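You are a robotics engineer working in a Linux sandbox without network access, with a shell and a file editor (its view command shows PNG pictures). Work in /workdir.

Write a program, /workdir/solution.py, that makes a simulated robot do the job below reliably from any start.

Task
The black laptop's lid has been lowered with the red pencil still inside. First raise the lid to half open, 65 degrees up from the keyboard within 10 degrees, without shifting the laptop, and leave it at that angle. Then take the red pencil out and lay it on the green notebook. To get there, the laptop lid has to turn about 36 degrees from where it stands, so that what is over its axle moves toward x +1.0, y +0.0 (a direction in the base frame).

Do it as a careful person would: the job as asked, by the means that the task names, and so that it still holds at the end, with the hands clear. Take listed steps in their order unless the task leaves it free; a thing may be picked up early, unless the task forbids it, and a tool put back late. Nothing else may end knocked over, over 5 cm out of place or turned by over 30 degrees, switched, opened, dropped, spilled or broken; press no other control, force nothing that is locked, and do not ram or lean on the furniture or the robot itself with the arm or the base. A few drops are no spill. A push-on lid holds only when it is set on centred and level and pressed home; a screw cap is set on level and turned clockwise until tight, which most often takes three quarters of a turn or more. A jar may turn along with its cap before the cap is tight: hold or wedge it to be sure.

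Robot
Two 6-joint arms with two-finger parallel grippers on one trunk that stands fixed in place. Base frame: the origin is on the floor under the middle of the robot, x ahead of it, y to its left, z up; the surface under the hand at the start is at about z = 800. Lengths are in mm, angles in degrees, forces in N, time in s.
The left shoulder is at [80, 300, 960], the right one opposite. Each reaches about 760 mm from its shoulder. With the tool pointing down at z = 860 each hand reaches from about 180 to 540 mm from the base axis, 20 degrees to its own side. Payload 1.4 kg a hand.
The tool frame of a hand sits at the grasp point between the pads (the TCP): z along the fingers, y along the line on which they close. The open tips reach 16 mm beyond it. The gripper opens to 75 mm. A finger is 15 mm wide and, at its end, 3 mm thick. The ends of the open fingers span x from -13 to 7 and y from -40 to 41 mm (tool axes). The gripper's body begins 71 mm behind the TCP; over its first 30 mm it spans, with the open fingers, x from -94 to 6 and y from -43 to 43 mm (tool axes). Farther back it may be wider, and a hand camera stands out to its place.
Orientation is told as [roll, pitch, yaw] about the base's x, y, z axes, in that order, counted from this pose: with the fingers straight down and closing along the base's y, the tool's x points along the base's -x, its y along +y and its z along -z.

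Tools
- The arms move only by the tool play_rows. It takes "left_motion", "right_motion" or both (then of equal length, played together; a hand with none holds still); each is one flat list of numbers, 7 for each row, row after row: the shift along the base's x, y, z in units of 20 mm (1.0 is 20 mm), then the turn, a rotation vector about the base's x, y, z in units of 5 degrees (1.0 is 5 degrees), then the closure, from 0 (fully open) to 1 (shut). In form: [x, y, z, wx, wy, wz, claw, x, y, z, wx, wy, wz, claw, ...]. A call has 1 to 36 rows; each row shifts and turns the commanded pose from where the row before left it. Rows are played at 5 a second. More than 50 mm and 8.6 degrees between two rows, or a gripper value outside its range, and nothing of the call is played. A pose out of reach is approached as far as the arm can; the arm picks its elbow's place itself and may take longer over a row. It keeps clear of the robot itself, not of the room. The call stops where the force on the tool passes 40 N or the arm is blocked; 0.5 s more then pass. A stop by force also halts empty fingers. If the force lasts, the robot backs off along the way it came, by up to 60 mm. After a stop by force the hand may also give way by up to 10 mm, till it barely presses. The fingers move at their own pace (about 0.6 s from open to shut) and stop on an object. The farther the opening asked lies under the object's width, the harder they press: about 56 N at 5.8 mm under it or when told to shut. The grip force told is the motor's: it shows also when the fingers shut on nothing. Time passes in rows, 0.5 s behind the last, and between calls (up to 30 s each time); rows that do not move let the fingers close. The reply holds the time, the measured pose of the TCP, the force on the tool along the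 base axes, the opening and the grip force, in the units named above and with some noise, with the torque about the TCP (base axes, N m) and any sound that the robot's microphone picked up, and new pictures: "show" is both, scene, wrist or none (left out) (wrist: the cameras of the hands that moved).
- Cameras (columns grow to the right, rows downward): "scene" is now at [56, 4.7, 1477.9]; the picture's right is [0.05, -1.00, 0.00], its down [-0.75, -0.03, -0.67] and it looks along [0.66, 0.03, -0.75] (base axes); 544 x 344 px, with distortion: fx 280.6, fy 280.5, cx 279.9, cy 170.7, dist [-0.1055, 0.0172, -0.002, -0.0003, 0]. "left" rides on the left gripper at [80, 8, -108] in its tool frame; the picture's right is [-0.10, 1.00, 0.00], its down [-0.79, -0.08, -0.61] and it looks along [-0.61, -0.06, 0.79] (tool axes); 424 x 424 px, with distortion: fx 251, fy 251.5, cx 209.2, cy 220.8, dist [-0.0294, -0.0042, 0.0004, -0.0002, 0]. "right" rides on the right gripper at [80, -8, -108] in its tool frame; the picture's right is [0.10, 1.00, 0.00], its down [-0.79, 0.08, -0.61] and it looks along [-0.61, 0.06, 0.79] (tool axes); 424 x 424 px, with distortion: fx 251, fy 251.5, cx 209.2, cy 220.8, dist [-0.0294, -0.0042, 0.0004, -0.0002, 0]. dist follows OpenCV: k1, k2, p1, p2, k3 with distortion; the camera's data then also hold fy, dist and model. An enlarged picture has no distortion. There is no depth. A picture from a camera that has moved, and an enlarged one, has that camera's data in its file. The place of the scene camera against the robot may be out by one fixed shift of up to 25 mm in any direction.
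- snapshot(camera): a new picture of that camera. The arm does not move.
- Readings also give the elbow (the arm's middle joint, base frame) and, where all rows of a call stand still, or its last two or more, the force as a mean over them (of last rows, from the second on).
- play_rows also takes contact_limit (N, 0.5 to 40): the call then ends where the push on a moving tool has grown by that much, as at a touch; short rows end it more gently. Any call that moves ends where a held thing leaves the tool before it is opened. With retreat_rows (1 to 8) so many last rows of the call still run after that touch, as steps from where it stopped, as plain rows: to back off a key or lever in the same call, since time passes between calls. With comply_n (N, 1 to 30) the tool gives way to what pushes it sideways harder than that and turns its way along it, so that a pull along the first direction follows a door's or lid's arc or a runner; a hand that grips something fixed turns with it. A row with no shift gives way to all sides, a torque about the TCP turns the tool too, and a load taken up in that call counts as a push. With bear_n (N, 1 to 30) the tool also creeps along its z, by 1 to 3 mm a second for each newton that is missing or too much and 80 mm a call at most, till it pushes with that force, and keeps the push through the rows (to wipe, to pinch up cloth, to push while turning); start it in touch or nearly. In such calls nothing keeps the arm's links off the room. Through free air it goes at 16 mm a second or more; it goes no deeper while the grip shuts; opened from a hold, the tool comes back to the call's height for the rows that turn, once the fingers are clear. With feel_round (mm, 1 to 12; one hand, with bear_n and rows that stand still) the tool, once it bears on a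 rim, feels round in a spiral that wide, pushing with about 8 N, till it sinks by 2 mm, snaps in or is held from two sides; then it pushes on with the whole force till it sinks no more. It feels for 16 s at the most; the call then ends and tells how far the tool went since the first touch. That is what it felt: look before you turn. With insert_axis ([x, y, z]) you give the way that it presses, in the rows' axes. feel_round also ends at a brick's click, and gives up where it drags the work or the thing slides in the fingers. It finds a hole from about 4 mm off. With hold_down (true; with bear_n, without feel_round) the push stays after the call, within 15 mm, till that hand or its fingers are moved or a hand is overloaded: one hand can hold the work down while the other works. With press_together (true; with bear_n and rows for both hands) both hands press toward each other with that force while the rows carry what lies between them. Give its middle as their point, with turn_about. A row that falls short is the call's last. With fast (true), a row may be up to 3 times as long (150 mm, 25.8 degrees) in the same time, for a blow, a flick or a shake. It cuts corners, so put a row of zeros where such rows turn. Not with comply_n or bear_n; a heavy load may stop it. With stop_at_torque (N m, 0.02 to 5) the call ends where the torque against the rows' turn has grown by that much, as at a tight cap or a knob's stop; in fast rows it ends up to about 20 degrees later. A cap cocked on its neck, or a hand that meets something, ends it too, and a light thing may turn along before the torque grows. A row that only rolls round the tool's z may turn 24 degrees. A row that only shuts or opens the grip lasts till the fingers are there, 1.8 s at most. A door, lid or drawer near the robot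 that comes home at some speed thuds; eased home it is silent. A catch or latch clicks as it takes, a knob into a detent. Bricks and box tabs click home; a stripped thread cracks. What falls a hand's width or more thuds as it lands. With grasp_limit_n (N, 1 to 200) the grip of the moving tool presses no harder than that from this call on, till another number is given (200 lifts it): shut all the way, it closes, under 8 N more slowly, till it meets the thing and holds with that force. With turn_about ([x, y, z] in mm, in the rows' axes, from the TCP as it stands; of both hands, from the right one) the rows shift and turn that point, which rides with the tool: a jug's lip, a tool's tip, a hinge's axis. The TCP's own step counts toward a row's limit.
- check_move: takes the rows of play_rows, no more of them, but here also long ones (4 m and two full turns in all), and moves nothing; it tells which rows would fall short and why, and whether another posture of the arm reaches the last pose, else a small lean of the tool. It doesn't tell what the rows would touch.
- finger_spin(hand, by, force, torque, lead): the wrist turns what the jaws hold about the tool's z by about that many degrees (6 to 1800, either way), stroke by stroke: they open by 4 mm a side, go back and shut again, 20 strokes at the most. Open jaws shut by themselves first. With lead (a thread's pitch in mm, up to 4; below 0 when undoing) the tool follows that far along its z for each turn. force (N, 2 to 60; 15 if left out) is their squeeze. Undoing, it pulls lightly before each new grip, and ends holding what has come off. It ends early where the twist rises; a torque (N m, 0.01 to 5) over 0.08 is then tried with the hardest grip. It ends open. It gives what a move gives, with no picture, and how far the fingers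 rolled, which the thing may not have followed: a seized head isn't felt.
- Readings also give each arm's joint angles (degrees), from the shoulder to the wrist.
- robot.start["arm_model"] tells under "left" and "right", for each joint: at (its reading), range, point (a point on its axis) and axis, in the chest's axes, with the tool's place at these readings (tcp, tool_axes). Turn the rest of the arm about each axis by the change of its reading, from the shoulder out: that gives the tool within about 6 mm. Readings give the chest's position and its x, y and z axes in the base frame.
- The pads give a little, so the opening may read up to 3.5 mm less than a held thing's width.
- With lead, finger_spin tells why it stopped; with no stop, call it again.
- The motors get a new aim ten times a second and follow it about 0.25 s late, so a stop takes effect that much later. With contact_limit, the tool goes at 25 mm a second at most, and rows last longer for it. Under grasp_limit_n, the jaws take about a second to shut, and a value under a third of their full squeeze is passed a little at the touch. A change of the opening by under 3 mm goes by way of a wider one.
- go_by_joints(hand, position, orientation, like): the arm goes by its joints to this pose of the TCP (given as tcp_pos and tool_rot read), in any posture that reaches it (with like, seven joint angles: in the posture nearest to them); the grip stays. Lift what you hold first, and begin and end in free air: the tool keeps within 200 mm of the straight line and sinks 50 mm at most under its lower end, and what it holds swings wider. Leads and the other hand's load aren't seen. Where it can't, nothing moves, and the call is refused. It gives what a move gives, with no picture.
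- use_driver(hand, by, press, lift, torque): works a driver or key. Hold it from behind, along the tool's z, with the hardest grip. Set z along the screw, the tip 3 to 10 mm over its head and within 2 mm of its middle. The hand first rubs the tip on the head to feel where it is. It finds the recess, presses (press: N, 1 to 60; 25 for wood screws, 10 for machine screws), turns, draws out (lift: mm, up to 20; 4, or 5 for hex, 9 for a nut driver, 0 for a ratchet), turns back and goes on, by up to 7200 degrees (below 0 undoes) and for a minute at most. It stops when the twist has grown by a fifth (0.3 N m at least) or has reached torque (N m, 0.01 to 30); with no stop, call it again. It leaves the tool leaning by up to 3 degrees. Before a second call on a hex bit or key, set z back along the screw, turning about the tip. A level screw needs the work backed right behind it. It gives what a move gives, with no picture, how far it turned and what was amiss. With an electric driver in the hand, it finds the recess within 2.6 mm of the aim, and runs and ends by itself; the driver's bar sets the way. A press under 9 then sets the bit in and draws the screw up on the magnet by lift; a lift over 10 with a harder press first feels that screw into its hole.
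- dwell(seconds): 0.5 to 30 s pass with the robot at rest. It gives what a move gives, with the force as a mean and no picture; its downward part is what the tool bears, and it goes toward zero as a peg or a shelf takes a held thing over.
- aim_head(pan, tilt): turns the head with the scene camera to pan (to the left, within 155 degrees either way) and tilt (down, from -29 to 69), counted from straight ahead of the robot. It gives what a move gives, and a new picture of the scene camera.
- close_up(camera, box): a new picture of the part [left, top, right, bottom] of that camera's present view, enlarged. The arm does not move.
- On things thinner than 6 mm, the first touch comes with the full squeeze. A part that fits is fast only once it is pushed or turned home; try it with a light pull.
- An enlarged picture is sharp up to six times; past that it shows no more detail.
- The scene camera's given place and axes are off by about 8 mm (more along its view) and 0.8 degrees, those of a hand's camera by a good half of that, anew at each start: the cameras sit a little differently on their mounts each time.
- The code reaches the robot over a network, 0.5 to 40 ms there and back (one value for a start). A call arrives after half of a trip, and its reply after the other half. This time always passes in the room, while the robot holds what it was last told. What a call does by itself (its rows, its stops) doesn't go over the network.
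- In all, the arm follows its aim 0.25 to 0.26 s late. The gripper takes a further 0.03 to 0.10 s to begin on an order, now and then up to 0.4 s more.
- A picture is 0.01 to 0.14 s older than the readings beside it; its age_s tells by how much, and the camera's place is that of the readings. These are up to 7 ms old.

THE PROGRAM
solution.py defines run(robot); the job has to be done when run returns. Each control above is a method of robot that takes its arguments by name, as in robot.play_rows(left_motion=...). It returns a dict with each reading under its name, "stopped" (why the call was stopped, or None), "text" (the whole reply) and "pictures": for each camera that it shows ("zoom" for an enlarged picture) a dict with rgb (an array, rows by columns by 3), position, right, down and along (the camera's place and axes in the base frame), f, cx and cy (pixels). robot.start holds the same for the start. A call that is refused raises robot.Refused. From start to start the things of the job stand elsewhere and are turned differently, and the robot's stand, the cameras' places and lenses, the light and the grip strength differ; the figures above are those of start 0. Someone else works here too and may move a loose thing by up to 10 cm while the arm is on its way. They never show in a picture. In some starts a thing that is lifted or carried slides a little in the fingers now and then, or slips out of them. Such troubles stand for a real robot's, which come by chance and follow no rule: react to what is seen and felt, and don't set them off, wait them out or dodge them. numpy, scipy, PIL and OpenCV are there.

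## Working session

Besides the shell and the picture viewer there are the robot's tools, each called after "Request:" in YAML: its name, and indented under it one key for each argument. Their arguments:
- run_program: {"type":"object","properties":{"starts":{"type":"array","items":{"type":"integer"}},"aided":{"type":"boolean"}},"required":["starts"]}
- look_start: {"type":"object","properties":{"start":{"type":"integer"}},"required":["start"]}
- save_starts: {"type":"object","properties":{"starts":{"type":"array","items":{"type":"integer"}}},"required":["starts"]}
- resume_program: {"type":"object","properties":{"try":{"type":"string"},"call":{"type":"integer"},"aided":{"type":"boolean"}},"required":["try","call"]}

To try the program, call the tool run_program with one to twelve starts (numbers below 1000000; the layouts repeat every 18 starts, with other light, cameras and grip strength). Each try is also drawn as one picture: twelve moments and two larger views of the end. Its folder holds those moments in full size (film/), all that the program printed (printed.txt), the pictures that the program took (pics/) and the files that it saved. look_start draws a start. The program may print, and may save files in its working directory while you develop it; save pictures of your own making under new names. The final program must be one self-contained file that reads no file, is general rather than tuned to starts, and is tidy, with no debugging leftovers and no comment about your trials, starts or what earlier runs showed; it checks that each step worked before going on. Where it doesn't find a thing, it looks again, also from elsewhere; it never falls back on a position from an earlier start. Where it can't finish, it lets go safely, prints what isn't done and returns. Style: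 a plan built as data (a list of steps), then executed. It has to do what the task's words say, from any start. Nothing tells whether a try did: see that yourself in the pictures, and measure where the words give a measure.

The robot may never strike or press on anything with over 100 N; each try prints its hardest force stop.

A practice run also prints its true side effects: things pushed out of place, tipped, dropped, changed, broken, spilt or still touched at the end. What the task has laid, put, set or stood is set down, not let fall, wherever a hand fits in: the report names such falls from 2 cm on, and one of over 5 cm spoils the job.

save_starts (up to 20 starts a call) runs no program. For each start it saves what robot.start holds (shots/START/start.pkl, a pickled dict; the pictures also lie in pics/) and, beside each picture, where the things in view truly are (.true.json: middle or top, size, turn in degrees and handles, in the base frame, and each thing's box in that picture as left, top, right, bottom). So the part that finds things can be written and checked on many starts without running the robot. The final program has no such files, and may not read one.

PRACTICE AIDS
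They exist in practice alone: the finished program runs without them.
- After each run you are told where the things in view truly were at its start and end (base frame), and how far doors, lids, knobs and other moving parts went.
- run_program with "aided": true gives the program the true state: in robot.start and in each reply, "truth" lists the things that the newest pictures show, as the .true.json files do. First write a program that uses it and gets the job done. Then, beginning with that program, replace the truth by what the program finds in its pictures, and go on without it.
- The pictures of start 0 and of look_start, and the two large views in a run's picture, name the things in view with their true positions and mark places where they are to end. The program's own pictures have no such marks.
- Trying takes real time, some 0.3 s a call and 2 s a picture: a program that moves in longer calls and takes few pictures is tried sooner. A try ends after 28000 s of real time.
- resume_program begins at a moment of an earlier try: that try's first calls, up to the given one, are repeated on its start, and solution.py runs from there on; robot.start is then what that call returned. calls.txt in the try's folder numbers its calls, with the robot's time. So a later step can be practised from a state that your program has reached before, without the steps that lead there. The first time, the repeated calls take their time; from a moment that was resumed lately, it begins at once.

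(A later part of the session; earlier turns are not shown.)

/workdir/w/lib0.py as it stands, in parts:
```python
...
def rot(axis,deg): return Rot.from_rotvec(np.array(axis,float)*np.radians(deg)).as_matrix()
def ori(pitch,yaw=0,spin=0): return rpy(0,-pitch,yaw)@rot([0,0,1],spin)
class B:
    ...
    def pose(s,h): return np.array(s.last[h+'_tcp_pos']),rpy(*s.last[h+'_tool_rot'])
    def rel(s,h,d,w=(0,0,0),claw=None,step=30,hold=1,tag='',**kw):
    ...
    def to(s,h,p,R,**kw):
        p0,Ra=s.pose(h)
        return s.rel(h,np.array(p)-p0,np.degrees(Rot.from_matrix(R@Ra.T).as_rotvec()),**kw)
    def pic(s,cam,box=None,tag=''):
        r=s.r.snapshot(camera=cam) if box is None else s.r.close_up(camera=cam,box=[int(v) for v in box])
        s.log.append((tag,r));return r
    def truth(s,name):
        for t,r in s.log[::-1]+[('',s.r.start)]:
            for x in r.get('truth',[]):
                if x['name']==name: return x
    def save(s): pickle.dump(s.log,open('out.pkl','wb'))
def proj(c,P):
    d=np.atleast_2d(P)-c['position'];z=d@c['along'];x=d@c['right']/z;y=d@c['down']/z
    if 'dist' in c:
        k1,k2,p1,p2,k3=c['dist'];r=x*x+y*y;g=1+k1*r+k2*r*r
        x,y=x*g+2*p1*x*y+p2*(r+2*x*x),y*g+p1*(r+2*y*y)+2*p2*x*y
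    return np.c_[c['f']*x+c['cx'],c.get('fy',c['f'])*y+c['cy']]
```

View /workdir/w/a.png

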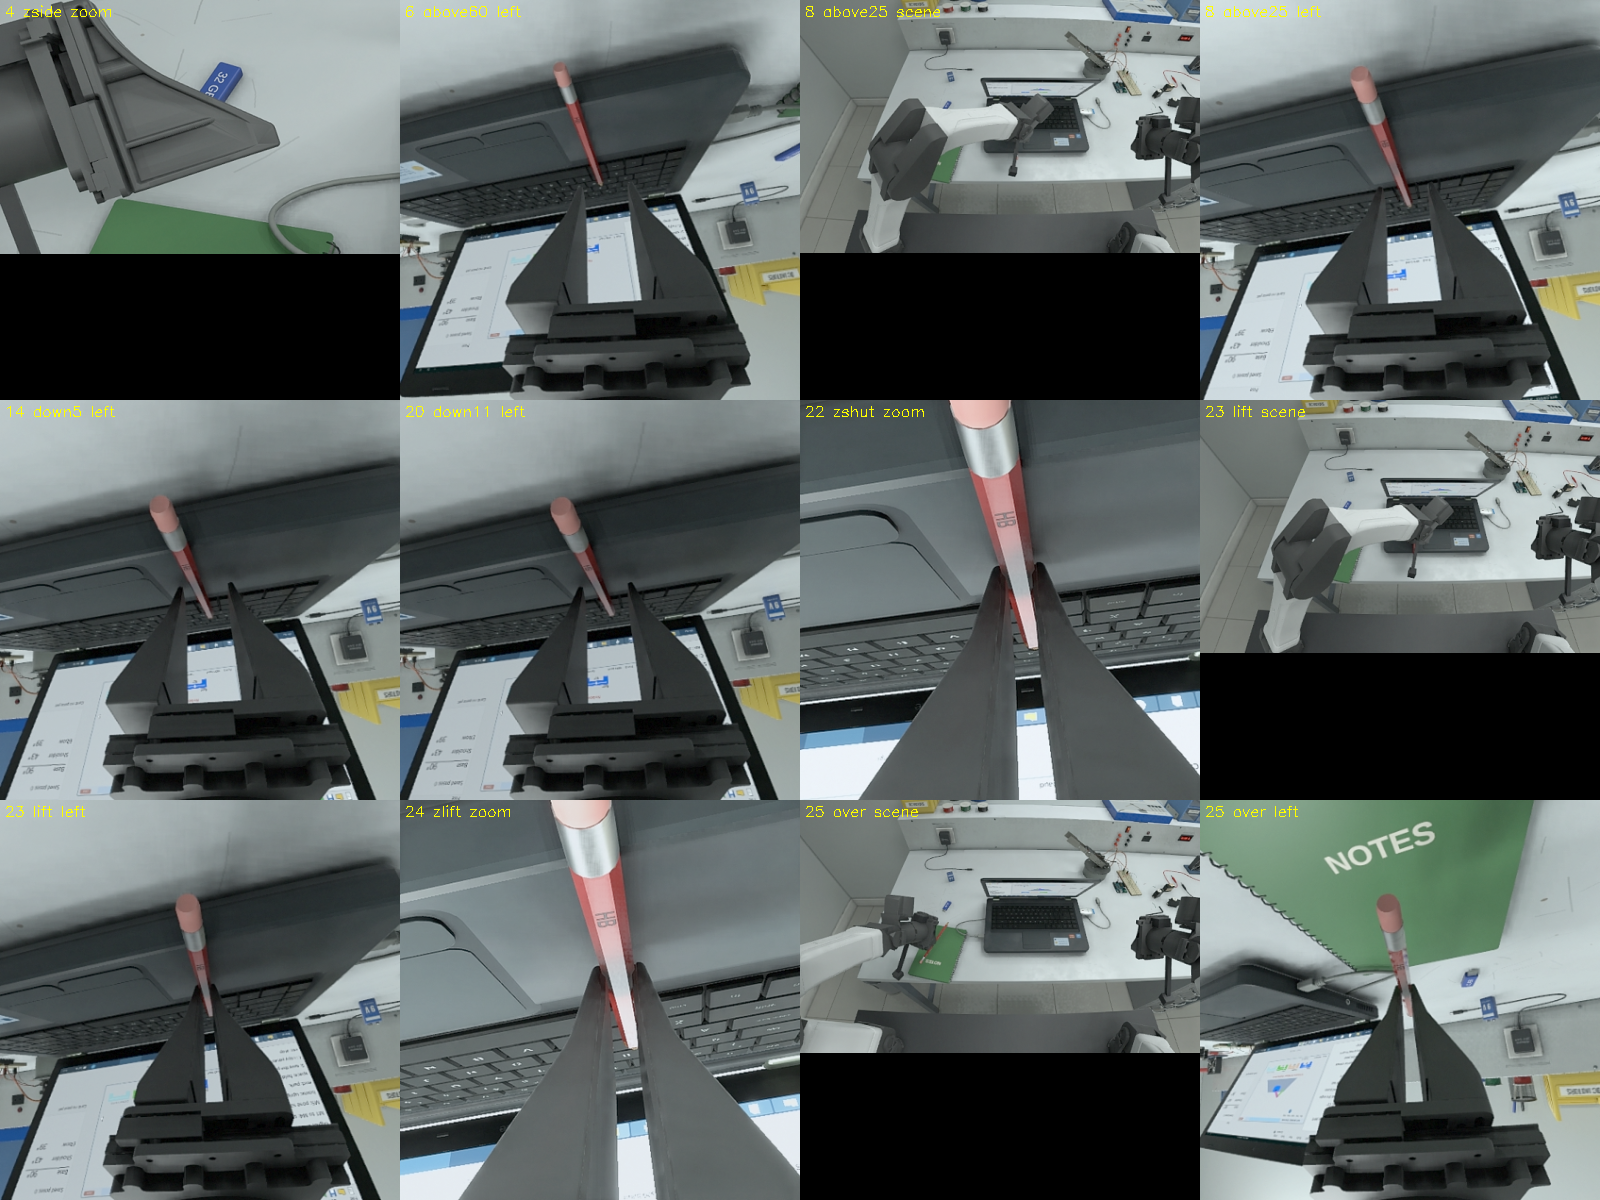

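```bash
cd /workdir; cat w/lib0.py - > solution.py <<'E'
import io,contextlib
def run(robot):
    buf=io.StringIO()
    b=B(robot)
    with contextlib.redirect_stdout(buf):
        try: main(robot,b)
        except Exception as e: print('EXC',repr(e))
    open('log.txt','w').write(buf.getvalue())
    seen={}
    for i,(t,r) in enumerate(b.log):
        for x in r.get('truth',[]):
            if x['name'] in('pencil','notebook','laptop'):
                k=x['name'];v=np.array(x['centre'])
                if k in seen and np.linalg.norm(v-seen[k])>6: print(i,t,k,seen[k],'->',v,x['yaw'])
                seen[k]=v
    b.save()
def box(c,P,m=8):
    u=proj(c,np.array(P));return [max(0,u[:,0].min()-m),max(0,u[:,1].min()-m),min(544,u[:,0].max()+m),min(344,u[:,1].max()+m)]
def touch(b,h,tag):
    z0=b.pose(h)[0][2];zs=[z0]
    for i in range(18):
        b.rel(h,[0,0,-3],tag=f'{tag}{i}',step=1.5);zs.append(b.pose(h)[0][2])
        if i>=3 and zs[-4]-zs[-1]<2.5: break
def main(robot,b):
    b.rel('right',[-50,0,10],tag='back')
    b.to('right',[210,-470,950],ori(0,-30),tag='parkr',claw=1,step=45)
    b.to('left',[310,440,970],ori(0,20),tag='park',step=45)
    r=robot.aim_head(pan=-4,tilt=56); b.log.append(('head',r)); sc=r['pictures']['scene']
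    L=b.truth('laptop lid');piv=np.array(L['pivot'])
    lb=box(sc,[piv+[x,y,z] for x,z in((-270,-30),(20,-30),(-100,230)) for y in(-215,215)])
    b.pic('scene',lb,'zshut')
    b.to('right',piv+[-330,-20,250],ori(25,0),tag='vantage',show='wrist',step=45)
    b.to('right',piv+[-270,-20,100],ori(75,0,-90),tag='pre',show='wrist')
    def arc(a,r=222): return piv+[-r*np.cos(np.radians(a)),-20,r*np.sin(np.radians(a))]
    R=ori(75,0,-90);tip=R[:,2]*16
    b.to('right',arc(22)-tip,R,tag='in',step=15,show='wrist')
    for a in (29,35,41,47,53,58,62,65):
        b.to('right',arc(a)-tip,R,tag=f'arc{a}',step=8)
        if a in(41,53,65): b.pic('scene',lb,f'zarc{a}');print(b.truth('laptop lid'))
    b.rel('right',[-110,0,-20],tag='out')
    b.to('right',[260,-430,1000],ori(20,-20),tag='away',show='scene',step=45)
    b.pic('scene',lb,'zopen');print(b.truth('laptop lid'))
    h='left'
    for attempt in range(1):
        P=b.truth('pencil');pen=np.array(P['centre'])
        b.pic('scene',box(sc,[pen+[x,y,0] for x in(-120,120) for y in(-90,90)]),'zpen')
        nb=np.array(b.truth('notebook')['centre'])
        b.pic('scene',box(sc,[nb+[x,y,0] for x in(-160,160) for y in(-160,160)]),'znb')
        b.to(h,[360,200,1020],ori(30,-20),claw=0.65,step=45)
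        b.to(h,pen+[-90,0,150],ori(30,0),tag='look',show='both',step=45)
        P=b.truth('pencil');pen=np.array(P['centre']);yaw=(P['yaw']+90)%180-90
        R=ori(40,yaw,0);tip=R@np.array([0,0,16.]);u=rot([0,0,1],yaw)[:,0]
        g=pen-12*u+[0,0,-4]-tip
        b.to(h,g-20*u+[0,0,65],R,tag='above60',show='wrist')
        P=b.truth('pencil');pen=np.array(P['centre']);g=pen-12*u+[0,0,-4]-tip
        b.to(h,g+[0,0,30],R,tag='above30',step=10,show='wrist')
        touch(b,h,'down')
        b.pic(h,None,'touched')
        b.rel(h,[0,0,5],tag='ease')
        b.rel(h,[0,0,0],claw=1,tag='shut',hold=3)
        b.rel(h,[0,0,35],tag='lift',show='wrist',step=8)
        nb=b.truth('notebook');c=np.array(nb['centre'])
        R=ori(40,-20,0);tip=R@np.array([0,0,16.])
        g=c+[0,0,7]-tip
        b.to(h,g+[0,0,55],R,tag='over',step=20,show='both')
        nb=b.truth('notebook');c=np.array(nb['centre']);g=c+[0,0,7]-tip
        b.to(h,g+[0,0,30],R,tag='over30',step=10,show='wrist')
        r=b.rel(h,[0,0,-45],tag='pdown',step=2,contact_limit=4,show='wrist');print(r['text'])
        b.rel(h,[0,0,0],claw=0.75,tag='open',show='wrist',hold=3)
        b.rel(h,[0,0,60],tag='up',show='wrist',step=10)
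        b.to('left',[310,440,970],ori(0,20),tag='end',step=45,show='scene')
        b.pic('scene',box(sc,[c+[x,y,0] for x in(-160,160) for y in(-160,160)]),'zend')
E
```

```text
(no output)
```

Request:
run_program:
  starts: [1,2,3,4,5,6,7,8]
  aided: true

```text
start 1: the program ran to its end; ended at 68 s after 47 calls; force stops 0; side effects: none; picture: runs/006_start1/film.png
truly, at the start (base frame, mm): laptop lid middle [517.0, -110.0, 896.0], turned to 29.0 degrees (shut 0.0, open 130.0); pencil middle [430.0, -38.0, 834.0], turned 0.0 degrees; notebook middle [400.0, 216.0, 806.0], turned 88.0 degrees; right arrow key middle [480.0, -261.0, 831.0], slid to -0.0 (shut 0.0, open 2.0); down arrow key middle [480.0, -241.0, 831.0], slid to -0.0 (shut 0.0, open 2.0); touchpad menu button middle [392.0, -134.0, 831.0], slid to -0.0 (shut 0.0, open 1.0); left arrow key middle [480.0, -222.0, 831.0], slid to -0.0 (shut 0.0, open 2.0); end key middle [500.0, -261.0, 831.0], slid to -0.0 (shut 0.0, open 2.0); second control key middle [480.0, -201.0, 831.0], slid to -0.0 (shut 0.0, open 2.0); up arrow key middle [500.0, -241.0, 831.0], slid to -0.0 (shut 0.0, open 2.0); second shift key middle [500.0, -215.0, 831.0], slid to -0.0 (shut 0.0, open 2.0); menu key middle [480.0, -179.0, 831.0], slid to -0.0 (shut 0.0, open 2.0); flat usb plug middle [445.0, 96.0, 818.0], turned 180.0 degrees; page down key middle [519.0, -261.0, 831.0], slid to -0.0 (shut 0.0, open 2.0); usb stick middle [602.0, 244.0, 804.0], turned -110.0 degrees; enter key middle [519.0, -230.0, 831.0], slid to -0.0 (shut 0.0, open 2.0)
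truly, at the end (base frame, mm): laptop lid middle [576.0, -109.0, 944.0], turned to 64.8 degrees (shut 0.0, open 130.0); pencil middle [404.0, 217.0, 817.0], turned -16.0 degrees; notebook middle [400.0, 216.0, 806.0], turned 88.0 degrees; right arrow key middle [480.0, -261.0, 831.0], slid to -0.0 (shut 0.0, open 2.0); down arrow key middle [480.0, -241.0, 831.0], slid to -0.0 (shut 0.0, open 2.0); end key middle [500.0, -261.0, 831.0], slid to -0.0 (shut 0.0, open 2.0); left arrow key middle [480.0, -222.0, 831.0], slid to -0.0 (shut 0.0, open 2.0); up arrow key middle [500.0, -241.0, 831.0], slid to -0.0 (shut 0.0, open 2.0); page down key middle [519.0, -261.0, 831.0], slid to -0.0 (shut 0.0, open 2.0); memory card middle [560.0, -344.0, 821.0], turned 0.0 degrees; second control key middle [480.0, -201.0, 831.0], slid to -0.0 (shut 0.0, open 2.0); second shift key middle [500.0, -215.0, 831.0], slid to -0.0 (shut 0.0, open 2.0); card reader middle [560.0, -325.0, 821.0], turned 0.0 degrees; page up key middle [538.0, -261.0, 831.0], slid to -0.0 (shut 0.0, open 2.0); touchpad menu button middle [392.0, -134.0, 831.0], slid to -0.0 (shut 0.0, open 1.0); enter key middle [519.0, -230.0, 831.0], slid to -0.0 (shut 0.0, open 2.0)
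truly, parts that move: laptop lid turns from 0 (shut) to 130 (open) degrees: 29 at the start, 29 to 65 on the way, 64.8 at the end; right arrow key slides from 0 (shut) to 2 (open) mm: -0 at the start, -0 to -0 on the way, -0 at the end; down arrow key slides from 0 (shut) to 2 (open) mm: -0 at the start, -0 to -0 on the way, -0 at the end; touchpad menu button slides from 0 (shut) to 1 (open) mm: -0 at the start, -0 to -0 on the way, -0 at the end; left arrow key slides from 0 (shut) to 2 (open) mm: -0 at the start, -0 to -0 on the way, -0 at the end; end key slides from 0 (shut) to 2 (open) mm: -0 at the start, -0 to -0 on the way, -0 at the end; second control key slides from 0 (shut) to 2 (open) mm: -0 at the start, -0 to -0 on the way, -0 at the end; up arrow key slides from 0 (shut) to 2 (open) mm: -0 at the start, -0 to -0 on the way, -0 at the end
38 shut pencil [429. -36. 834.] -> [429. -28. 834.] 3.0
39 lift pencil [429. -28. 834.] -> [425. -23. 850.] 3.0
40 over pencil [425. -23. 850.] -> [403. 217. 868.] -16.0
41 over30 pencil [403. 217. 868.] -> [400. 218. 838.] -16.0
42 pdown pencil [400. 218. 838.] -> [404. 217. 819.] -16.0

start 2: the program ran to its end; ended at 73 s after 51 calls; force stops 0; side effects: none; picture: runs/006_start2/film.png
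truly, at the start (base frame, mm): laptop lid middle [567.0, -160.0, 897.0], turned to 29.2 degrees (shut 0.0, open 130.0); pencil middle [479.0, -88.0, 834.0], turned 0.0 degrees; notebook middle [477.0, 209.0, 806.0], turned 85.0 degrees; touchpad menu button middle [442.0, -184.0, 831.0], slid to -0.0 (shut 0.0, open 1.0); touchpad click button middle [442.0, -136.0, 830.0], slid to -0.0 (shut 0.0, open 1.0); right arrow key middle [530.0, -311.0, 831.0], slid to -0.0 (shut 0.0, open 2.0); down arrow key middle [530.0, -291.0, 831.0], slid to -0.0 (shut 0.0, open 2.0); touchpad middle [479.0, -160.0, 830.0], slid to -0.0 (shut 0.0, open 0.0); left arrow key middle [530.0, -272.0, 831.0], slid to -0.0 (shut 0.0, open 2.0); second control key middle [530.0, -251.0, 831.0], slid to -0.0 (shut 0.0, open 2.0); menu key middle [530.0, -229.0, 831.0], slid to -0.0 (shut 0.0, open 2.0); second alt key middle [530.0, -209.0, 830.0], slid to -0.0 (shut 0.0, open 2.0); end key middle [550.0, -311.0, 831.0], slid to -0.0 (shut 0.0, open 2.0); up arrow key middle [550.0, -291.0, 831.0], slid to -0.0 (shut 0.0, open 2.0); second shift key middle [550.0, -265.0, 831.0], slid to -0.0 (shut 0.0, open 2.0); slash key middle [550.0, -239.0, 831.0], slid to -0.0 (shut 0.0, open 2.0)
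truly, at the end (base frame, mm): laptop lid middle [628.0, -159.0, 945.0], turned to 65.9 degrees (shut 0.0, open 130.0); pencil middle [483.0, 209.0, 817.0], turned -20.0 degrees; notebook middle [477.0, 209.0, 806.0], turned 85.0 degrees; right arrow key middle [530.0, -311.0, 831.0], slid to -0.0 (shut 0.0, open 2.0); touchpad menu button middle [442.0, -184.0, 831.0], slid to -0.0 (shut 0.0, open 1.0); down arrow key middle [530.0, -291.0, 831.0], slid to -0.0 (shut 0.0, open 2.0); left arrow key middle [530.0, -272.0, 831.0], slid to -0.0 (shut 0.0, open 2.0); end key middle [550.0, -311.0, 831.0], slid to -0.0 (shut 0.0, open 2.0); up arrow key middle [550.0, -291.0, 831.0], slid to -0.0 (shut 0.0, open 2.0); second control key middle [530.0, -251.0, 831.0], slid to -0.0 (shut 0.0, open 2.0); page down key middle [569.0, -311.0, 831.0], slid to -0.0 (shut 0.0, open 2.0); second shift key middle [550.0, -265.0, 831.0], slid to -0.0 (shut 0.0, open 2.0); menu key middle [530.0, -229.0, 831.0], slid to -0.0 (shut 0.0, open 2.0); touchpad click button middle [442.0, -136.0, 830.0], slid to -0.0 (shut 0.0, open 1.0); enter key middle [569.0, -280.0, 831.0], slid to -0.0 (shut 0.0, open 2.0); touchpad middle [479.0, -160.0, 831.0], slid to -0.0 (shut 0.0, open 0.0)
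truly, parts that move: laptop lid turns from 0 (shut) to 130 (open) degrees: 29.2 at the start, 29.2 to 66 on the way, 65.9 at the end; touchpad menu button slides from 0 (shut) to 1 (open) mm: -0 at the start, -0 to -0 on the way, -0 at the end; touchpad click button slides from 0 (shut) to 1 (open) mm: -0 at the start, -0 to -0 on the way, -0 at the end; right arrow key slides from 0 (shut) to 2 (open) mm: -0 at the start, -0 to -0 on the way, -0 at the end; down arrow key slides from 0 (shut) to 2 (open) mm: -0 at the start, -0 to -0 on the way, -0 at the end; touchpad slides from 0 (shut) to 0 (open) mm: -0 at the start, -0 to -0 on the way, -0 at the end; left arrow key slides from 0 (shut) to 2 (open) mm: -0 at the start, -0 to -0 on the way, -0 at the end; second control key slides from 0 (shut) to 2 (open) mm: -0 at the start, -0 to -0 on the way, -0 at the end
43 lift pencil [480. -82. 834.] -> [475. -76. 848.] 0.0
44 over pencil [475. -76. 848.] -> [487. 206. 869.] -20.0
45 over30 pencil [487. 206. 869.] -> [481. 209. 847.] -20.0
46 pdown pencil [481. 209. 847.] -> [483. 209. 817.] -20.0

start 3: the program ran to its end; ended at 78 s after 54 calls; force stops 0; side effects: none; picture: runs/006_start3/film.png
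truly, at the start (base frame, mm): laptop lid middle [567.0, -160.0, 896.0], turned to 29.0 degrees (shut 0.0, open 130.0); pencil middle [480.0, -88.0, 834.0], turned 0.0 degrees; notebook middle [431.0, 207.0, 806.0], turned 155.0 degrees; touchpad menu button middle [442.0, -184.0, 831.0], slid to -0.0 (shut 0.0, open 1.0); touchpad click button middle [442.0, -136.0, 830.0], slid to -0.0 (shut 0.0, open 1.0); touchpad middle [479.0, -160.0, 830.0], slid to -0.0 (shut 0.0, open 0.0); down arrow key middle [530.0, -291.0, 831.0], slid to -0.0 (shut 0.0, open 2.0); right arrow key middle [530.0, -311.0, 831.0], slid to -0.0 (shut 0.0, open 2.0); left arrow key middle [530.0, -272.0, 831.0], slid to -0.0 (shut 0.0, open 2.0); second control key middle [530.0, -251.0, 831.0], slid to -0.0 (shut 0.0, open 2.0); menu key middle [530.0, -229.0, 831.0], slid to -0.0 (shut 0.0, open 2.0); second alt key middle [530.0, -209.0, 830.0], slid to -0.0 (shut 0.0, open 2.0); up arrow key middle [550.0, -291.0, 831.0], slid to -0.0 (shut 0.0, open 2.0); end key middle [550.0, -311.0, 831.0], slid to -0.0 (shut 0.0, open 2.0); second shift key middle [550.0, -265.0, 831.0], slid to -0.0 (shut 0.0, open 2.0); slash key middle [550.0, -239.0, 831.0], slid to -0.0 (shut 0.0, open 2.0)
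truly, at the end (base frame, mm): laptop lid middle [625.0, -159.0, 944.0], turned to 64.5 degrees (shut 0.0, open 130.0); pencil middle [442.0, 204.0, 817.0], turned -19.0 degrees; notebook middle [431.0, 207.0, 806.0], turned 155.0 degrees; right arrow key middle [530.0, -311.0, 831.0], slid to -0.0 (shut 0.0, open 2.0); down arrow key middle [530.0, -291.0, 831.0], slid to -0.0 (shut 0.0, open 2.0); touchpad menu button middle [442.0, -184.0, 831.0], slid to -0.0 (shut 0.0, open 1.0); left arrow key middle [530.0, -272.0, 831.0], slid to -0.0 (shut 0.0, open 2.0); end key middle [550.0, -311.0, 831.0], slid to -0.0 (shut 0.0, open 2.0); up arrow key middle [550.0, -291.0, 831.0], slid to -0.0 (shut 0.0, open 2.0); second control key middle [530.0, -251.0, 831.0], slid to -0.0 (shut 0.0, open 2.0); page down key middle [569.0, -311.0, 831.0], slid to -0.0 (shut 0.0, open 2.0); second shift key middle [550.0, -265.0, 831.0], slid to -0.0 (shut 0.0, open 2.0); menu key middle [530.0, -229.0, 831.0], slid to -0.0 (shut 0.0, open 2.0); enter key middle [569.0, -280.0, 831.0], slid to -0.0 (shut 0.0, open 2.0); touchpad click button middle [442.0, -135.0, 830.0], slid to -0.0 (shut 0.0, open 1.0); slash key middle [550.0, -239.0, 831.0], slid to -0.0 (shut 0.0, open 2.0)
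truly, parts that move: laptop lid turns from 0 (shut) to 130 (open) degrees: 29 at the start, 29 to 64.7 on the way, 64.5 at the end; touchpad menu button slides from 0 (shut) to 1 (open) mm: -0 at the start, -0 to -0 on the way, -0 at the end; touchpad click button slides from 0 (shut) to 1 (open) mm: -0 at the start, -0 to -0 on the way, -0 at the end; touchpad slides from 0 (shut) to 0 (open) mm: -0 at the start, -0 to -0 on the way, -0 at the end; down arrow key slides from 0 (shut) to 2 (open) mm: -0 at the start, -0 to -0 on the way, -0 at the end; right arrow key slides from 0 (shut) to 2 (open) mm: -0 at the start, -0 to -0 on the way, -0 at the end; left arrow key slides from 0 (shut) to 2 (open) mm: -0 at the start, -0 to -0 on the way, -0 at the end; second control key slides from 0 (shut) to 2 (open) mm: -0 at the start, -0 to -0 on the way, -0 at the end
46 lift pencil [480. -89. 835.] -> [474. -82. 845.] 1.0
47 over pencil [474. -82. 845.] -> [439. 203. 873.] -18.0
48 over30 pencil [439. 203. 873.] -> [434. 206. 845.] -19.0
49 pdown pencil [434. 206. 845.] -> [442. 204. 818.] -19.0

start 4: the program ran to its end; ended at 73 s after 52 calls; force stops 0; side effects: none; picture: runs/006_start4/film.png
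truly, at the start (base frame, mm): laptop lid middle [567.0, -160.0, 897.0], turned to 29.2 degrees (shut 0.0, open 130.0); pencil middle [479.0, -88.0, 834.0], turned 0.0 degrees; notebook middle [422.0, 179.0, 806.0], turned 85.0 degrees; touchpad menu button middle [442.0, -184.0, 831.0], slid to -0.0 (shut 0.0, open 1.0); touchpad click button middle [442.0, -136.0, 830.0], slid to -0.0 (shut 0.0, open 1.0); touchpad middle [479.0, -160.0, 830.0], slid to -0.0 (shut 0.0, open 0.0); down arrow key middle [530.0, -291.0, 831.0], slid to -0.0 (shut 0.0, open 2.0); right arrow key middle [530.0, -311.0, 831.0], slid to -0.0 (shut 0.0, open 2.0); left arrow key middle [530.0, -272.0, 831.0], slid to -0.0 (shut 0.0, open 2.0); second control key middle [530.0, -251.0, 831.0], slid to -0.0 (shut 0.0, open 2.0); menu key middle [530.0, -229.0, 831.0], slid to -0.0 (shut 0.0, open 2.0); second alt key middle [530.0, -209.0, 830.0], slid to -0.0 (shut 0.0, open 2.0); up arrow key middle [550.0, -291.0, 831.0], slid to -0.0 (shut 0.0, open 2.0); end key middle [550.0, -311.0, 831.0], slid to -0.0 (shut 0.0, open 2.0); second shift key middle [550.0, -265.0, 831.0], slid to -0.0 (shut 0.0, open 2.0); slash key middle [550.0, -239.0, 831.0], slid to -0.0 (shut 0.0, open 2.0)
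truly, at the end (base frame, mm): laptop lid middle [627.0, -159.0, 945.0], turned to 65.5 degrees (shut 0.0, open 130.0); pencil middle [431.0, 176.0, 817.0], turned -21.0 degrees; notebook middle [422.0, 179.0, 806.0], turned 85.0 degrees; right arrow key middle [530.0, -311.0, 831.0], slid to -0.0 (shut 0.0, open 2.0); down arrow key middle [530.0, -291.0, 831.0], slid to -0.0 (shut 0.0, open 2.0); touchpad menu button middle [442.0, -184.0, 831.0], slid to -0.0 (shut 0.0, open 1.0); left arrow key middle [530.0, -272.0, 831.0], slid to -0.0 (shut 0.0, open 2.0); end key middle [550.0, -311.0, 831.0], slid to -0.0 (shut 0.0, open 2.0); up arrow key middle [550.0, -291.0, 831.0], slid to -0.0 (shut 0.0, open 2.0); second control key middle [530.0, -251.0, 831.0], slid to -0.0 (shut 0.0, open 2.0); page down key middle [569.0, -311.0, 831.0], slid to -0.0 (shut 0.0, open 2.0); second shift key middle [550.0, -265.0, 831.0], slid to -0.0 (shut 0.0, open 2.0); menu key middle [530.0, -229.0, 831.0], slid to -0.0 (shut 0.0, open 2.0); enter key middle [569.0, -280.0, 831.0], slid to -0.0 (shut 0.0, open 2.0); touchpad click button middle [442.0, -136.0, 830.0], slid to -0.0 (shut 0.0, open 1.0); slash key middle [550.0, -239.0, 831.0], slid to -0.0 (shut 0.0, open 2.0)
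truly, parts that move: laptop lid turns from 0 (shut) to 130 (open) degrees: 29.2 at the start, 29.2 to 65.7 on the way, 65.5 at the end; touchpad menu button slides from 0 (shut) to 1 (open) mm: -0 at the start, -0 to -0 on the way, -0 at the end; touchpad click button slides from 0 (shut) to 1 (open) mm: -0 at the start, -0 to -0 on the way, -0 at the end; touchpad slides from 0 (shut) to 0 (open) mm: -0 at the start, -0 to -0 on the way, -0 at the end; down arrow key slides from 0 (shut) to 2 (open) mm: -0 at the start, -0 to -0 on the way, -0 at the end; right arrow key slides from 0 (shut) to 2 (open) mm: -0 at the start, -0 to -0 on the way, -0 at the end; left arrow key slides from 0 (shut) to 2 (open) mm: -0 at the start, -0 to -0 on the way, -0 at the end; second control key slides from 0 (shut) to 2 (open) mm: -0 at the start, -0 to -0 on the way, -0 at the end
44 lift pencil [479. -89. 835.] -> [474. -83. 843.] 0.0
45 over pencil [474. -83. 843.] -> [435. 174. 878.] -20.0
46 over30 pencil [435. 174. 878.] -> [430. 176. 848.] -20.0
47 pdown pencil [430. 176. 848.] -> [431. 176. 817.] -21.0

start 5: the program ran to its end; ended at 62 s after 43 calls; force stops 0; side effects: none; picture: runs/006_start5/film.png
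truly, at the start (base frame, mm): laptop lid middle [567.0, -210.0, 896.0], turned to 29.0 degrees (shut 0.0, open 130.0); pencil middle [480.0, -138.0, 834.0], turned 0.0 degrees; notebook middle [430.0, 135.0, 806.0], turned -95.0 degrees; touchpad menu button middle [442.0, -234.0, 831.0], slid to -0.0 (shut 0.0, open 1.0); touchpad click button middle [442.0, -186.0, 830.0], slid to -0.0 (shut 0.0, open 1.0); touchpad middle [479.0, -210.0, 830.0], slid to -0.0 (shut 0.0, open 0.0); second control key middle [530.0, -301.0, 831.0], slid to -0.0 (shut 0.0, open 2.0); menu key middle [530.0, -279.0, 831.0], slid to -0.0 (shut 0.0, open 2.0); left arrow key middle [530.0, -322.0, 831.0], slid to -0.0 (shut 0.0, open 2.0); second alt key middle [530.0, -259.0, 830.0], slid to -0.0 (shut 0.0, open 2.0); down arrow key middle [530.0, -341.0, 831.0], slid to -0.0 (shut 0.0, open 2.0); right arrow key middle [530.0, -361.0, 831.0], slid to -0.0 (shut 0.0, open 2.0); slash key middle [550.0, -289.0, 831.0], slid to -0.0 (shut 0.0, open 2.0); second shift key middle [550.0, -315.0, 831.0], slid to -0.0 (shut 0.0, open 2.0); space bar middle [530.0, -198.0, 830.0], slid to -0.0 (shut 0.0, open 2.0); full stop key middle [550.0, -270.0, 831.0], slid to -0.0 (shut 0.0, open 2.0)
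truly, at the end (base frame, mm): laptop lid middle [627.0, -209.0, 944.0], turned to 65.4 degrees (shut 0.0, open 130.0); pencil middle [480.0, -138.0, 834.0], turned 0.0 degrees; notebook middle [430.0, 134.0, 806.0], turned -95.0 degrees; touchpad menu button middle [442.0, -234.0, 831.0], slid to -0.0 (shut 0.0, open 1.0); right arrow key middle [530.0, -361.0, 831.0], slid to -0.0 (shut 0.0, open 2.0); down arrow key middle [530.0, -341.0, 831.0], slid to -0.0 (shut 0.0, open 2.0); left arrow key middle [530.0, -322.0, 831.0], slid to -0.0 (shut 0.0, open 2.0); end key middle [550.0, -361.0, 831.0], slid to -0.0 (shut 0.0, open 2.0); second control key middle [530.0, -301.0, 831.0], slid to -0.0 (shut 0.0, open 2.0); up arrow key middle [550.0, -341.0, 831.0], slid to -0.0 (shut 0.0, open 2.0); touchpad click button middle [442.0, -186.0, 830.0], slid to -0.0 (shut 0.0, open 1.0); menu key middle [530.0, -279.0, 831.0], slid to -0.0 (shut 0.0, open 2.0); touchpad middle [479.0, -210.0, 830.0], slid to -0.0 (shut 0.0, open 0.0); second shift key middle [550.0, -315.0, 831.0], slid to -0.0 (shut 0.0, open 2.0); page down key middle [569.0, -361.0, 831.0], slid to -0.0 (shut 0.0, open 2.0); second alt key middle [530.0, -259.0, 830.0], slid to -0.0 (shut 0.0, open 2.0)
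truly, parts that move: laptop lid turns from 0 (shut) to 130 (open) degrees: 29 at the start, 29 to 65.5 on the way, 65.4 at the end; touchpad menu button slides from 0 (shut) to 1 (open) mm: -0 at the start, -0 to -0 on the way, -0 at the end; touchpad click button slides from 0 (shut) to 1 (open) mm: -0 at the start, -0 to -0 on the way, -0 at the end; touchpad slides from 0 (shut) to 0 (open) mm: -0 at the start, -0 to -0 on the way, -0 at the end; second control key slides from 0 (shut) to 2 (open) mm: -0 at the start, -0 to -0 on the way, -0 at the end; menu key slides from 0 (shut) to 2 (open) mm: -0 at the start, -0 to -0 on the way, -0 at the end; left arrow key slides from 0 (shut) to 2 (open) mm: -0 at the start, -0 to -0 on the way, -0 at the end; second alt key slides from 0 (shut) to 2 (open) mm: -0 at the start, -0 to -0 on the way, -0 at the end

start 6: the program ran to its end; ended at 64 s after 44 calls; force stops 0; side effects: none; picture: runs/006_start6/film.png
truly, at the start (base frame, mm): laptop lid middle [567.0, -210.0, 896.0], turned to 29.0 degrees (shut 0.0, open 130.0); pencil middle [480.0, -138.0, 834.0], turned 0.0 degrees; notebook middle [445.0, 146.0, 806.0], turned 86.0 degrees; touchpad menu button middle [442.0, -234.0, 831.0], slid to -0.0 (shut 0.0, open 1.0); touchpad click button middle [442.0, -186.0, 830.0], slid to -0.0 (shut 0.0, open 1.0); touchpad middle [479.0, -210.0, 830.0], slid to -0.0 (shut 0.0, open 0.0); second control key middle [530.0, -301.0, 831.0], slid to -0.0 (shut 0.0, open 2.0); left arrow key middle [530.0, -322.0, 831.0], slid to -0.0 (shut 0.0, open 2.0); menu key middle [530.0, -279.0, 831.0], slid to -0.0 (shut 0.0, open 2.0); down arrow key middle [530.0, -341.0, 831.0], slid to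 -0.0 (shut 0.0, open 2.0); second alt key middle [530.0, -259.0, 830.0], slid to -0.0 (shut 0.0, open 2.0); right arrow key middle [530.0, -361.0, 831.0], slid to -0.0 (shut 0.0, open 2.0); second shift key middle [550.0, -315.0, 831.0], slid to -0.0 (shut 0.0, open 2.0); slash key middle [550.0, -289.0, 831.0], slid to -0.0 (shut 0.0, open 2.0); full stop key middle [550.0, -270.0, 831.0], slid to -0.0 (shut 0.0, open 2.0); up arrow key middle [550.0, -341.0, 831.0], slid to -0.0 (shut 0.0, open 2.0)
truly, at the end (base frame, mm): laptop lid middle [627.0, -209.0, 944.0], turned to 65.4 degrees (shut 0.0, open 130.0); pencil middle [458.0, 148.0, 817.0], turned -20.0 degrees; notebook middle [445.0, 146.0, 806.0], turned 86.0 degrees; touchpad menu button middle [442.0, -234.0, 831.0], slid to -0.0 (shut 0.0, open 1.0); right arrow key middle [530.0, -361.0, 831.0], slid to -0.0 (shut 0.0, open 2.0); down arrow key middle [530.0, -341.0, 831.0], slid to -0.0 (shut 0.0, open 2.0); left arrow key middle [530.0, -322.0, 831.0], slid to -0.0 (shut 0.0, open 2.0); end key middle [550.0, -361.0, 831.0], slid to -0.0 (shut 0.0, open 2.0); second control key middle [530.0, -301.0, 831.0], slid to -0.0 (shut 0.0, open 2.0); up arrow key middle [550.0, -341.0, 831.0], slid to -0.0 (shut 0.0, open 2.0); touchpad click button middle [442.0, -185.0, 830.0], slid to -0.0 (shut 0.0, open 1.0); menu key middle [530.0, -279.0, 831.0], slid to -0.0 (shut 0.0, open 2.0); touchpad middle [479.0, -210.0, 830.0], slid to -0.0 (shut 0.0, open 0.0); second shift key middle [550.0, -315.0, 831.0], slid to -0.0 (shut 0.0, open 2.0); page down key middle [569.0, -361.0, 831.0], slid to -0.0 (shut 0.0, open 2.0); second alt key middle [530.0, -259.0, 830.0], slid to -0.0 (shut 0.0, open 2.0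)
truly, parts that move: laptop lid turns from 0 (shut) to 130 (open) degrees: 29 at the start, 29 to 65.6 on the way, 65.4 at the end; touchpad menu button slides from 0 (shut) to 1 (open) mm: -0 at the start, -0 to -0 on the way, -0 at the end; touchpad click button slides from 0 (shut) to 1 (open) mm: -0 at the start, -0 to -0 on the way, -0 at the end; touchpad slides from 0 (shut) to 0 (open) mm: -0 at the start, -0 to -0 on the way, -0 at the end; second control key slides from 0 (shut) to 2 (open) mm: -0 at the start, -0 to -0 on the way, -0 at the end; left arrow key slides from 0 (shut) to 2 (open) mm: -0 at the start, -0 to -0 on the way, -0 at the end; menu key slides from 0 (shut) to 2 (open) mm: -0 at the start, -0 to -0 on the way, -0 at the end; down arrow key slides from 0 (shut) to 2 (open) mm: -0 at the start, -0 to -0 on the way, -0 at the end
36 lift pencil [ 479. -131.  834.] -> [ 473. -121.  861.] -1.0
37 over pencil [ 473. -121.  861.] -> [449. 153. 846.] -20.0
38 over30 pencil [449. 153. 846.] -> [453. 149. 840.] -20.0
39 pdown pencil [453. 149. 840.] -> [458. 148. 817.] -20.0

start 7: the program ran to its end; ended at 67 s after 48 calls; force stops 0; side effects: none; picture: runs/006_start7/film.png
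truly, at the start (base frame, mm): laptop lid middle [517.0, -160.0, 896.0], turned to 29.0 degrees (shut 0.0, open 130.0); pencil middle [430.0, -88.0, 834.0], turned 0.0 degrees; notebook middle [342.0, 208.0, 806.0], turned 176.0 degrees; touchpad menu button middle [392.0, -184.0, 831.0], slid to -0.0 (shut 0.0, open 1.0); right arrow key middle [480.0, -311.0, 831.0], slid to -0.0 (shut 0.0, open 2.0); down arrow key middle [480.0, -291.0, 831.0], slid to -0.0 (shut 0.0, open 2.0); left arrow key middle [480.0, -272.0, 831.0], slid to -0.0 (shut 0.0, open 2.0); second control key middle [480.0, -251.0, 831.0], slid to -0.0 (shut 0.0, open 2.0); touchpad click button middle [392.0, -136.0, 830.0], slid to -0.0 (shut 0.0, open 1.0); touchpad middle [429.0, -160.0, 830.0], slid to -0.0 (shut 0.0, open 0.0); menu key middle [480.0, -229.0, 831.0], slid to -0.0 (shut 0.0, open 2.0); end key middle [500.0, -311.0, 831.0], slid to -0.0 (shut 0.0, open 2.0); up arrow key middle [500.0, -291.0, 831.0], slid to -0.0 (shut 0.0, open 2.0); second shift key middle [500.0, -265.0, 831.0], slid to -0.0 (shut 0.0, open 2.0); second alt key middle [480.0, -209.0, 830.0], slid to -0.0 (shut 0.0, open 2.0); slash key middle [500.0, -239.0, 831.0], slid to -0.0 (shut 0.0, open 2.0)
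truly, at the end (base frame, mm): laptop lid middle [575.0, -159.0, 944.0], turned to 64.6 degrees (shut 0.0, open 130.0); pencil middle [345.0, 208.0, 817.0], turned -18.0 degrees; notebook middle [342.0, 208.0, 806.0], turned 176.0 degrees; right arrow key middle [480.0, -311.0, 831.0], slid to -0.0 (shut 0.0, open 2.0); down arrow key middle [480.0, -291.0, 831.0], slid to -0.0 (shut 0.0, open 2.0); end key middle [500.0, -311.0, 831.0], slid to -0.0 (shut 0.0, open 2.0); left arrow key middle [480.0, -272.0, 831.0], slid to -0.0 (shut 0.0, open 2.0); touchpad menu button middle [392.0, -184.0, 831.0], slid to -0.0 (shut 0.0, open 1.0); up arrow key middle [500.0, -291.0, 831.0], slid to -0.0 (shut 0.0, open 2.0); second control key middle [480.0, -251.0, 831.0], slid to -0.0 (shut 0.0, open 2.0); page down key middle [519.0, -311.0, 831.0], slid to -0.0 (shut 0.0, open 2.0); second shift key middle [500.0, -265.0, 831.0], slid to -0.0 (shut 0.0, open 2.0); menu key middle [480.0, -229.0, 831.0], slid to -0.0 (shut 0.0, open 2.0); enter key middle [519.0, -280.0, 831.0], slid to -0.0 (shut 0.0, open 2.0); page up key middle [538.0, -311.0, 832.0], slid to -0.0 (shut 0.0, open 2.0); slash key middle [500.0, -239.0, 831.0], slid to -0.0 (shut 0.0, open 2.0)
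truly, parts that move: laptop lid turns from 0 (shut) to 130 (open) degrees: 29 at the start, 29 to 64.7 on the way, 64.6 at the end; touchpad menu button slides from 0 (shut) to 1 (open) mm: -0 at the start, -0 to -0 on the way, -0 at the end; right arrow key slides from 0 (shut) to 2 (open) mm: -0 at the start, -0 to -0 on the way, -0 at the end; down arrow key slides from 0 (shut) to 2 (open) mm: -0 at the start, -0 to -0 on the way, -0 at the end; left arrow key slides from 0 (shut) to 2 (open) mm: -0 at the start, -0 to -0 on the way, -0 at the end; second control key slides from 0 (shut) to 2 (open) mm: -0 at the start, -0 to -0 on the way, -0 at the end; touchpad click button slides from 0 (shut) to 1 (open) mm: -0 at the start, -0 to -0 on the way, -0 at the end; touchpad slides from 0 (shut) to 0 (open) mm: -0 at the start, -0 to -0 on the way, -0 at the end
39 shut pencil [430. -86. 834.] -> [430. -79. 834.] 1.0
40 lift pencil [430. -79. 834.] -> [426. -73. 845.] 1.0
41 over pencil [426. -73. 845.] -> [351. 206. 872.] -18.0
42 over30 pencil [351. 206. 872.] -> [347. 208. 836.] -18.0
43 pdown pencil [347. 208. 836.] -> [346. 208. 827.] -18.0
44 open pencil [346. 208. 827.] -> [345. 208. 817.] -18.0

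start 8: the program ran to its end; ended at 76 s after 52 calls; force stops 0; side effects: none; picture: runs/006_start8/film.png
truly, at the start (base frame, mm): laptop lid middle [567.0, -160.0, 896.0], turned to 29.0 degrees (shut 0.0, open 130.0); pencil middle [480.0, -88.0, 834.0], turned 0.0 degrees; notebook middle [447.0, 209.0, 806.0], turned -65.0 degrees; touchpad menu button middle [442.0, -184.0, 831.0], slid to -0.0 (shut 0.0, open 1.0); touchpad click button middle [442.0, -136.0, 830.0], slid to -0.0 (shut 0.0, open 1.0); touchpad middle [479.0, -160.0, 830.0], slid to -0.0 (shut 0.0, open 0.0); right arrow key middle [530.0, -311.0, 831.0], slid to -0.0 (shut 0.0, open 2.0); down arrow key middle [530.0, -291.0, 831.0], slid to -0.0 (shut 0.0, open 2.0); left arrow key middle [530.0, -272.0, 831.0], slid to -0.0 (shut 0.0, open 2.0); second control key middle [530.0, -251.0, 831.0], slid to -0.0 (shut 0.0, open 2.0); menu key middle [530.0, -229.0, 831.0], slid to -0.0 (shut 0.0, open 2.0); second alt key middle [530.0, -209.0, 830.0], slid to -0.0 (shut 0.0, open 2.0); up arrow key middle [550.0, -291.0, 831.0], slid to -0.0 (shut 0.0, open 2.0); second shift key middle [550.0, -265.0, 831.0], slid to -0.0 (shut 0.0, open 2.0); slash key middle [550.0, -239.0, 831.0], slid to -0.0 (shut 0.0, open 2.0); full stop key middle [550.0, -220.0, 831.0], slid to -0.0 (shut 0.0, open 2.0)
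truly, at the end (base frame, mm): laptop lid middle [601.0, -159.0, 931.0], turned to 52.0 degrees (shut 0.0, open 130.0); pencil middle [482.0, -92.0, 834.0], turned 0.0 degrees; notebook middle [449.0, 213.0, 806.0], turned -65.0 degrees; right arrow key middle [530.0, -311.0, 831.0], slid to -0.0 (shut 0.0, open 2.0); down arrow key middle [530.0, -291.0, 831.0], slid to -0.0 (shut 0.0, open 2.0); touchpad menu button middle [442.0, -184.0, 831.0], slid to -0.0 (shut 0.0, open 1.0); left arrow key middle [530.0, -272.0, 831.0], slid to -0.0 (shut 0.0, open 2.0); end key middle [550.0, -311.0, 831.0], slid to -0.0 (shut 0.0, open 2.0); up arrow key middle [550.0, -291.0, 831.0], slid to -0.0 (shut 0.0, open 2.0); second control key middle [530.0, -251.0, 831.0], slid to -0.0 (shut 0.0, open 2.0); page down key middle [569.0, -311.0, 831.0], slid to -0.0 (shut 0.0, open 2.0); second shift key middle [550.0, -265.0, 831.0], slid to -0.0 (shut 0.0, open 2.0); menu key middle [530.0, -229.0, 831.0], slid to -0.0 (shut 0.0, open 2.0); enter key middle [569.0, -280.0, 831.0], slid to -0.0 (shut 0.0, open 2.0); touchpad click button middle [442.0, -136.0, 830.0], slid to -0.0 (shut 0.0, open 1.0); slash key middle [550.0, -239.0, 831.0], slid to -0.0 (shut 0.0, open 2.0)
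truly, parts that move: laptop lid turns from 0 (shut) to 130 (open) degrees: 29 at the start, 29 to 54.2 on the way, 52 at the end; touchpad menu button slides from 0 (shut) to 1 (open) mm: -0 at the start, -0 to -0 on the way, -0 at the end; touchpad click button slides from 0 (shut) to 1 (open) mm: -0 at the start, -0 to -0 on the way, -0 at the end; touchpad slides from 0 (shut) to 0 (open) mm: -0 at the start, -0 to -0 on the way, -0 at the end; right arrow key slides from 0 (shut) to 2 (open) mm: -0 at the start, -0 to -0 on the way, -0 at the end; down arrow key slides from 0 (shut) to 2 (open) mm: -0 at the start, -0 to -0 on the way, -0 at the end; left arrow key slides from 0 (shut) to 2 (open) mm: -0 at the start, -0 to -0 on the way, -0 at the end; second control key slides from 0 (shut) to 2 (open) mm: -0 at the start, -0 to -0 on the way, -0 at the end
43 shut pencil [482. -89. 834.] -> [483. -96. 834.] 1.0
```

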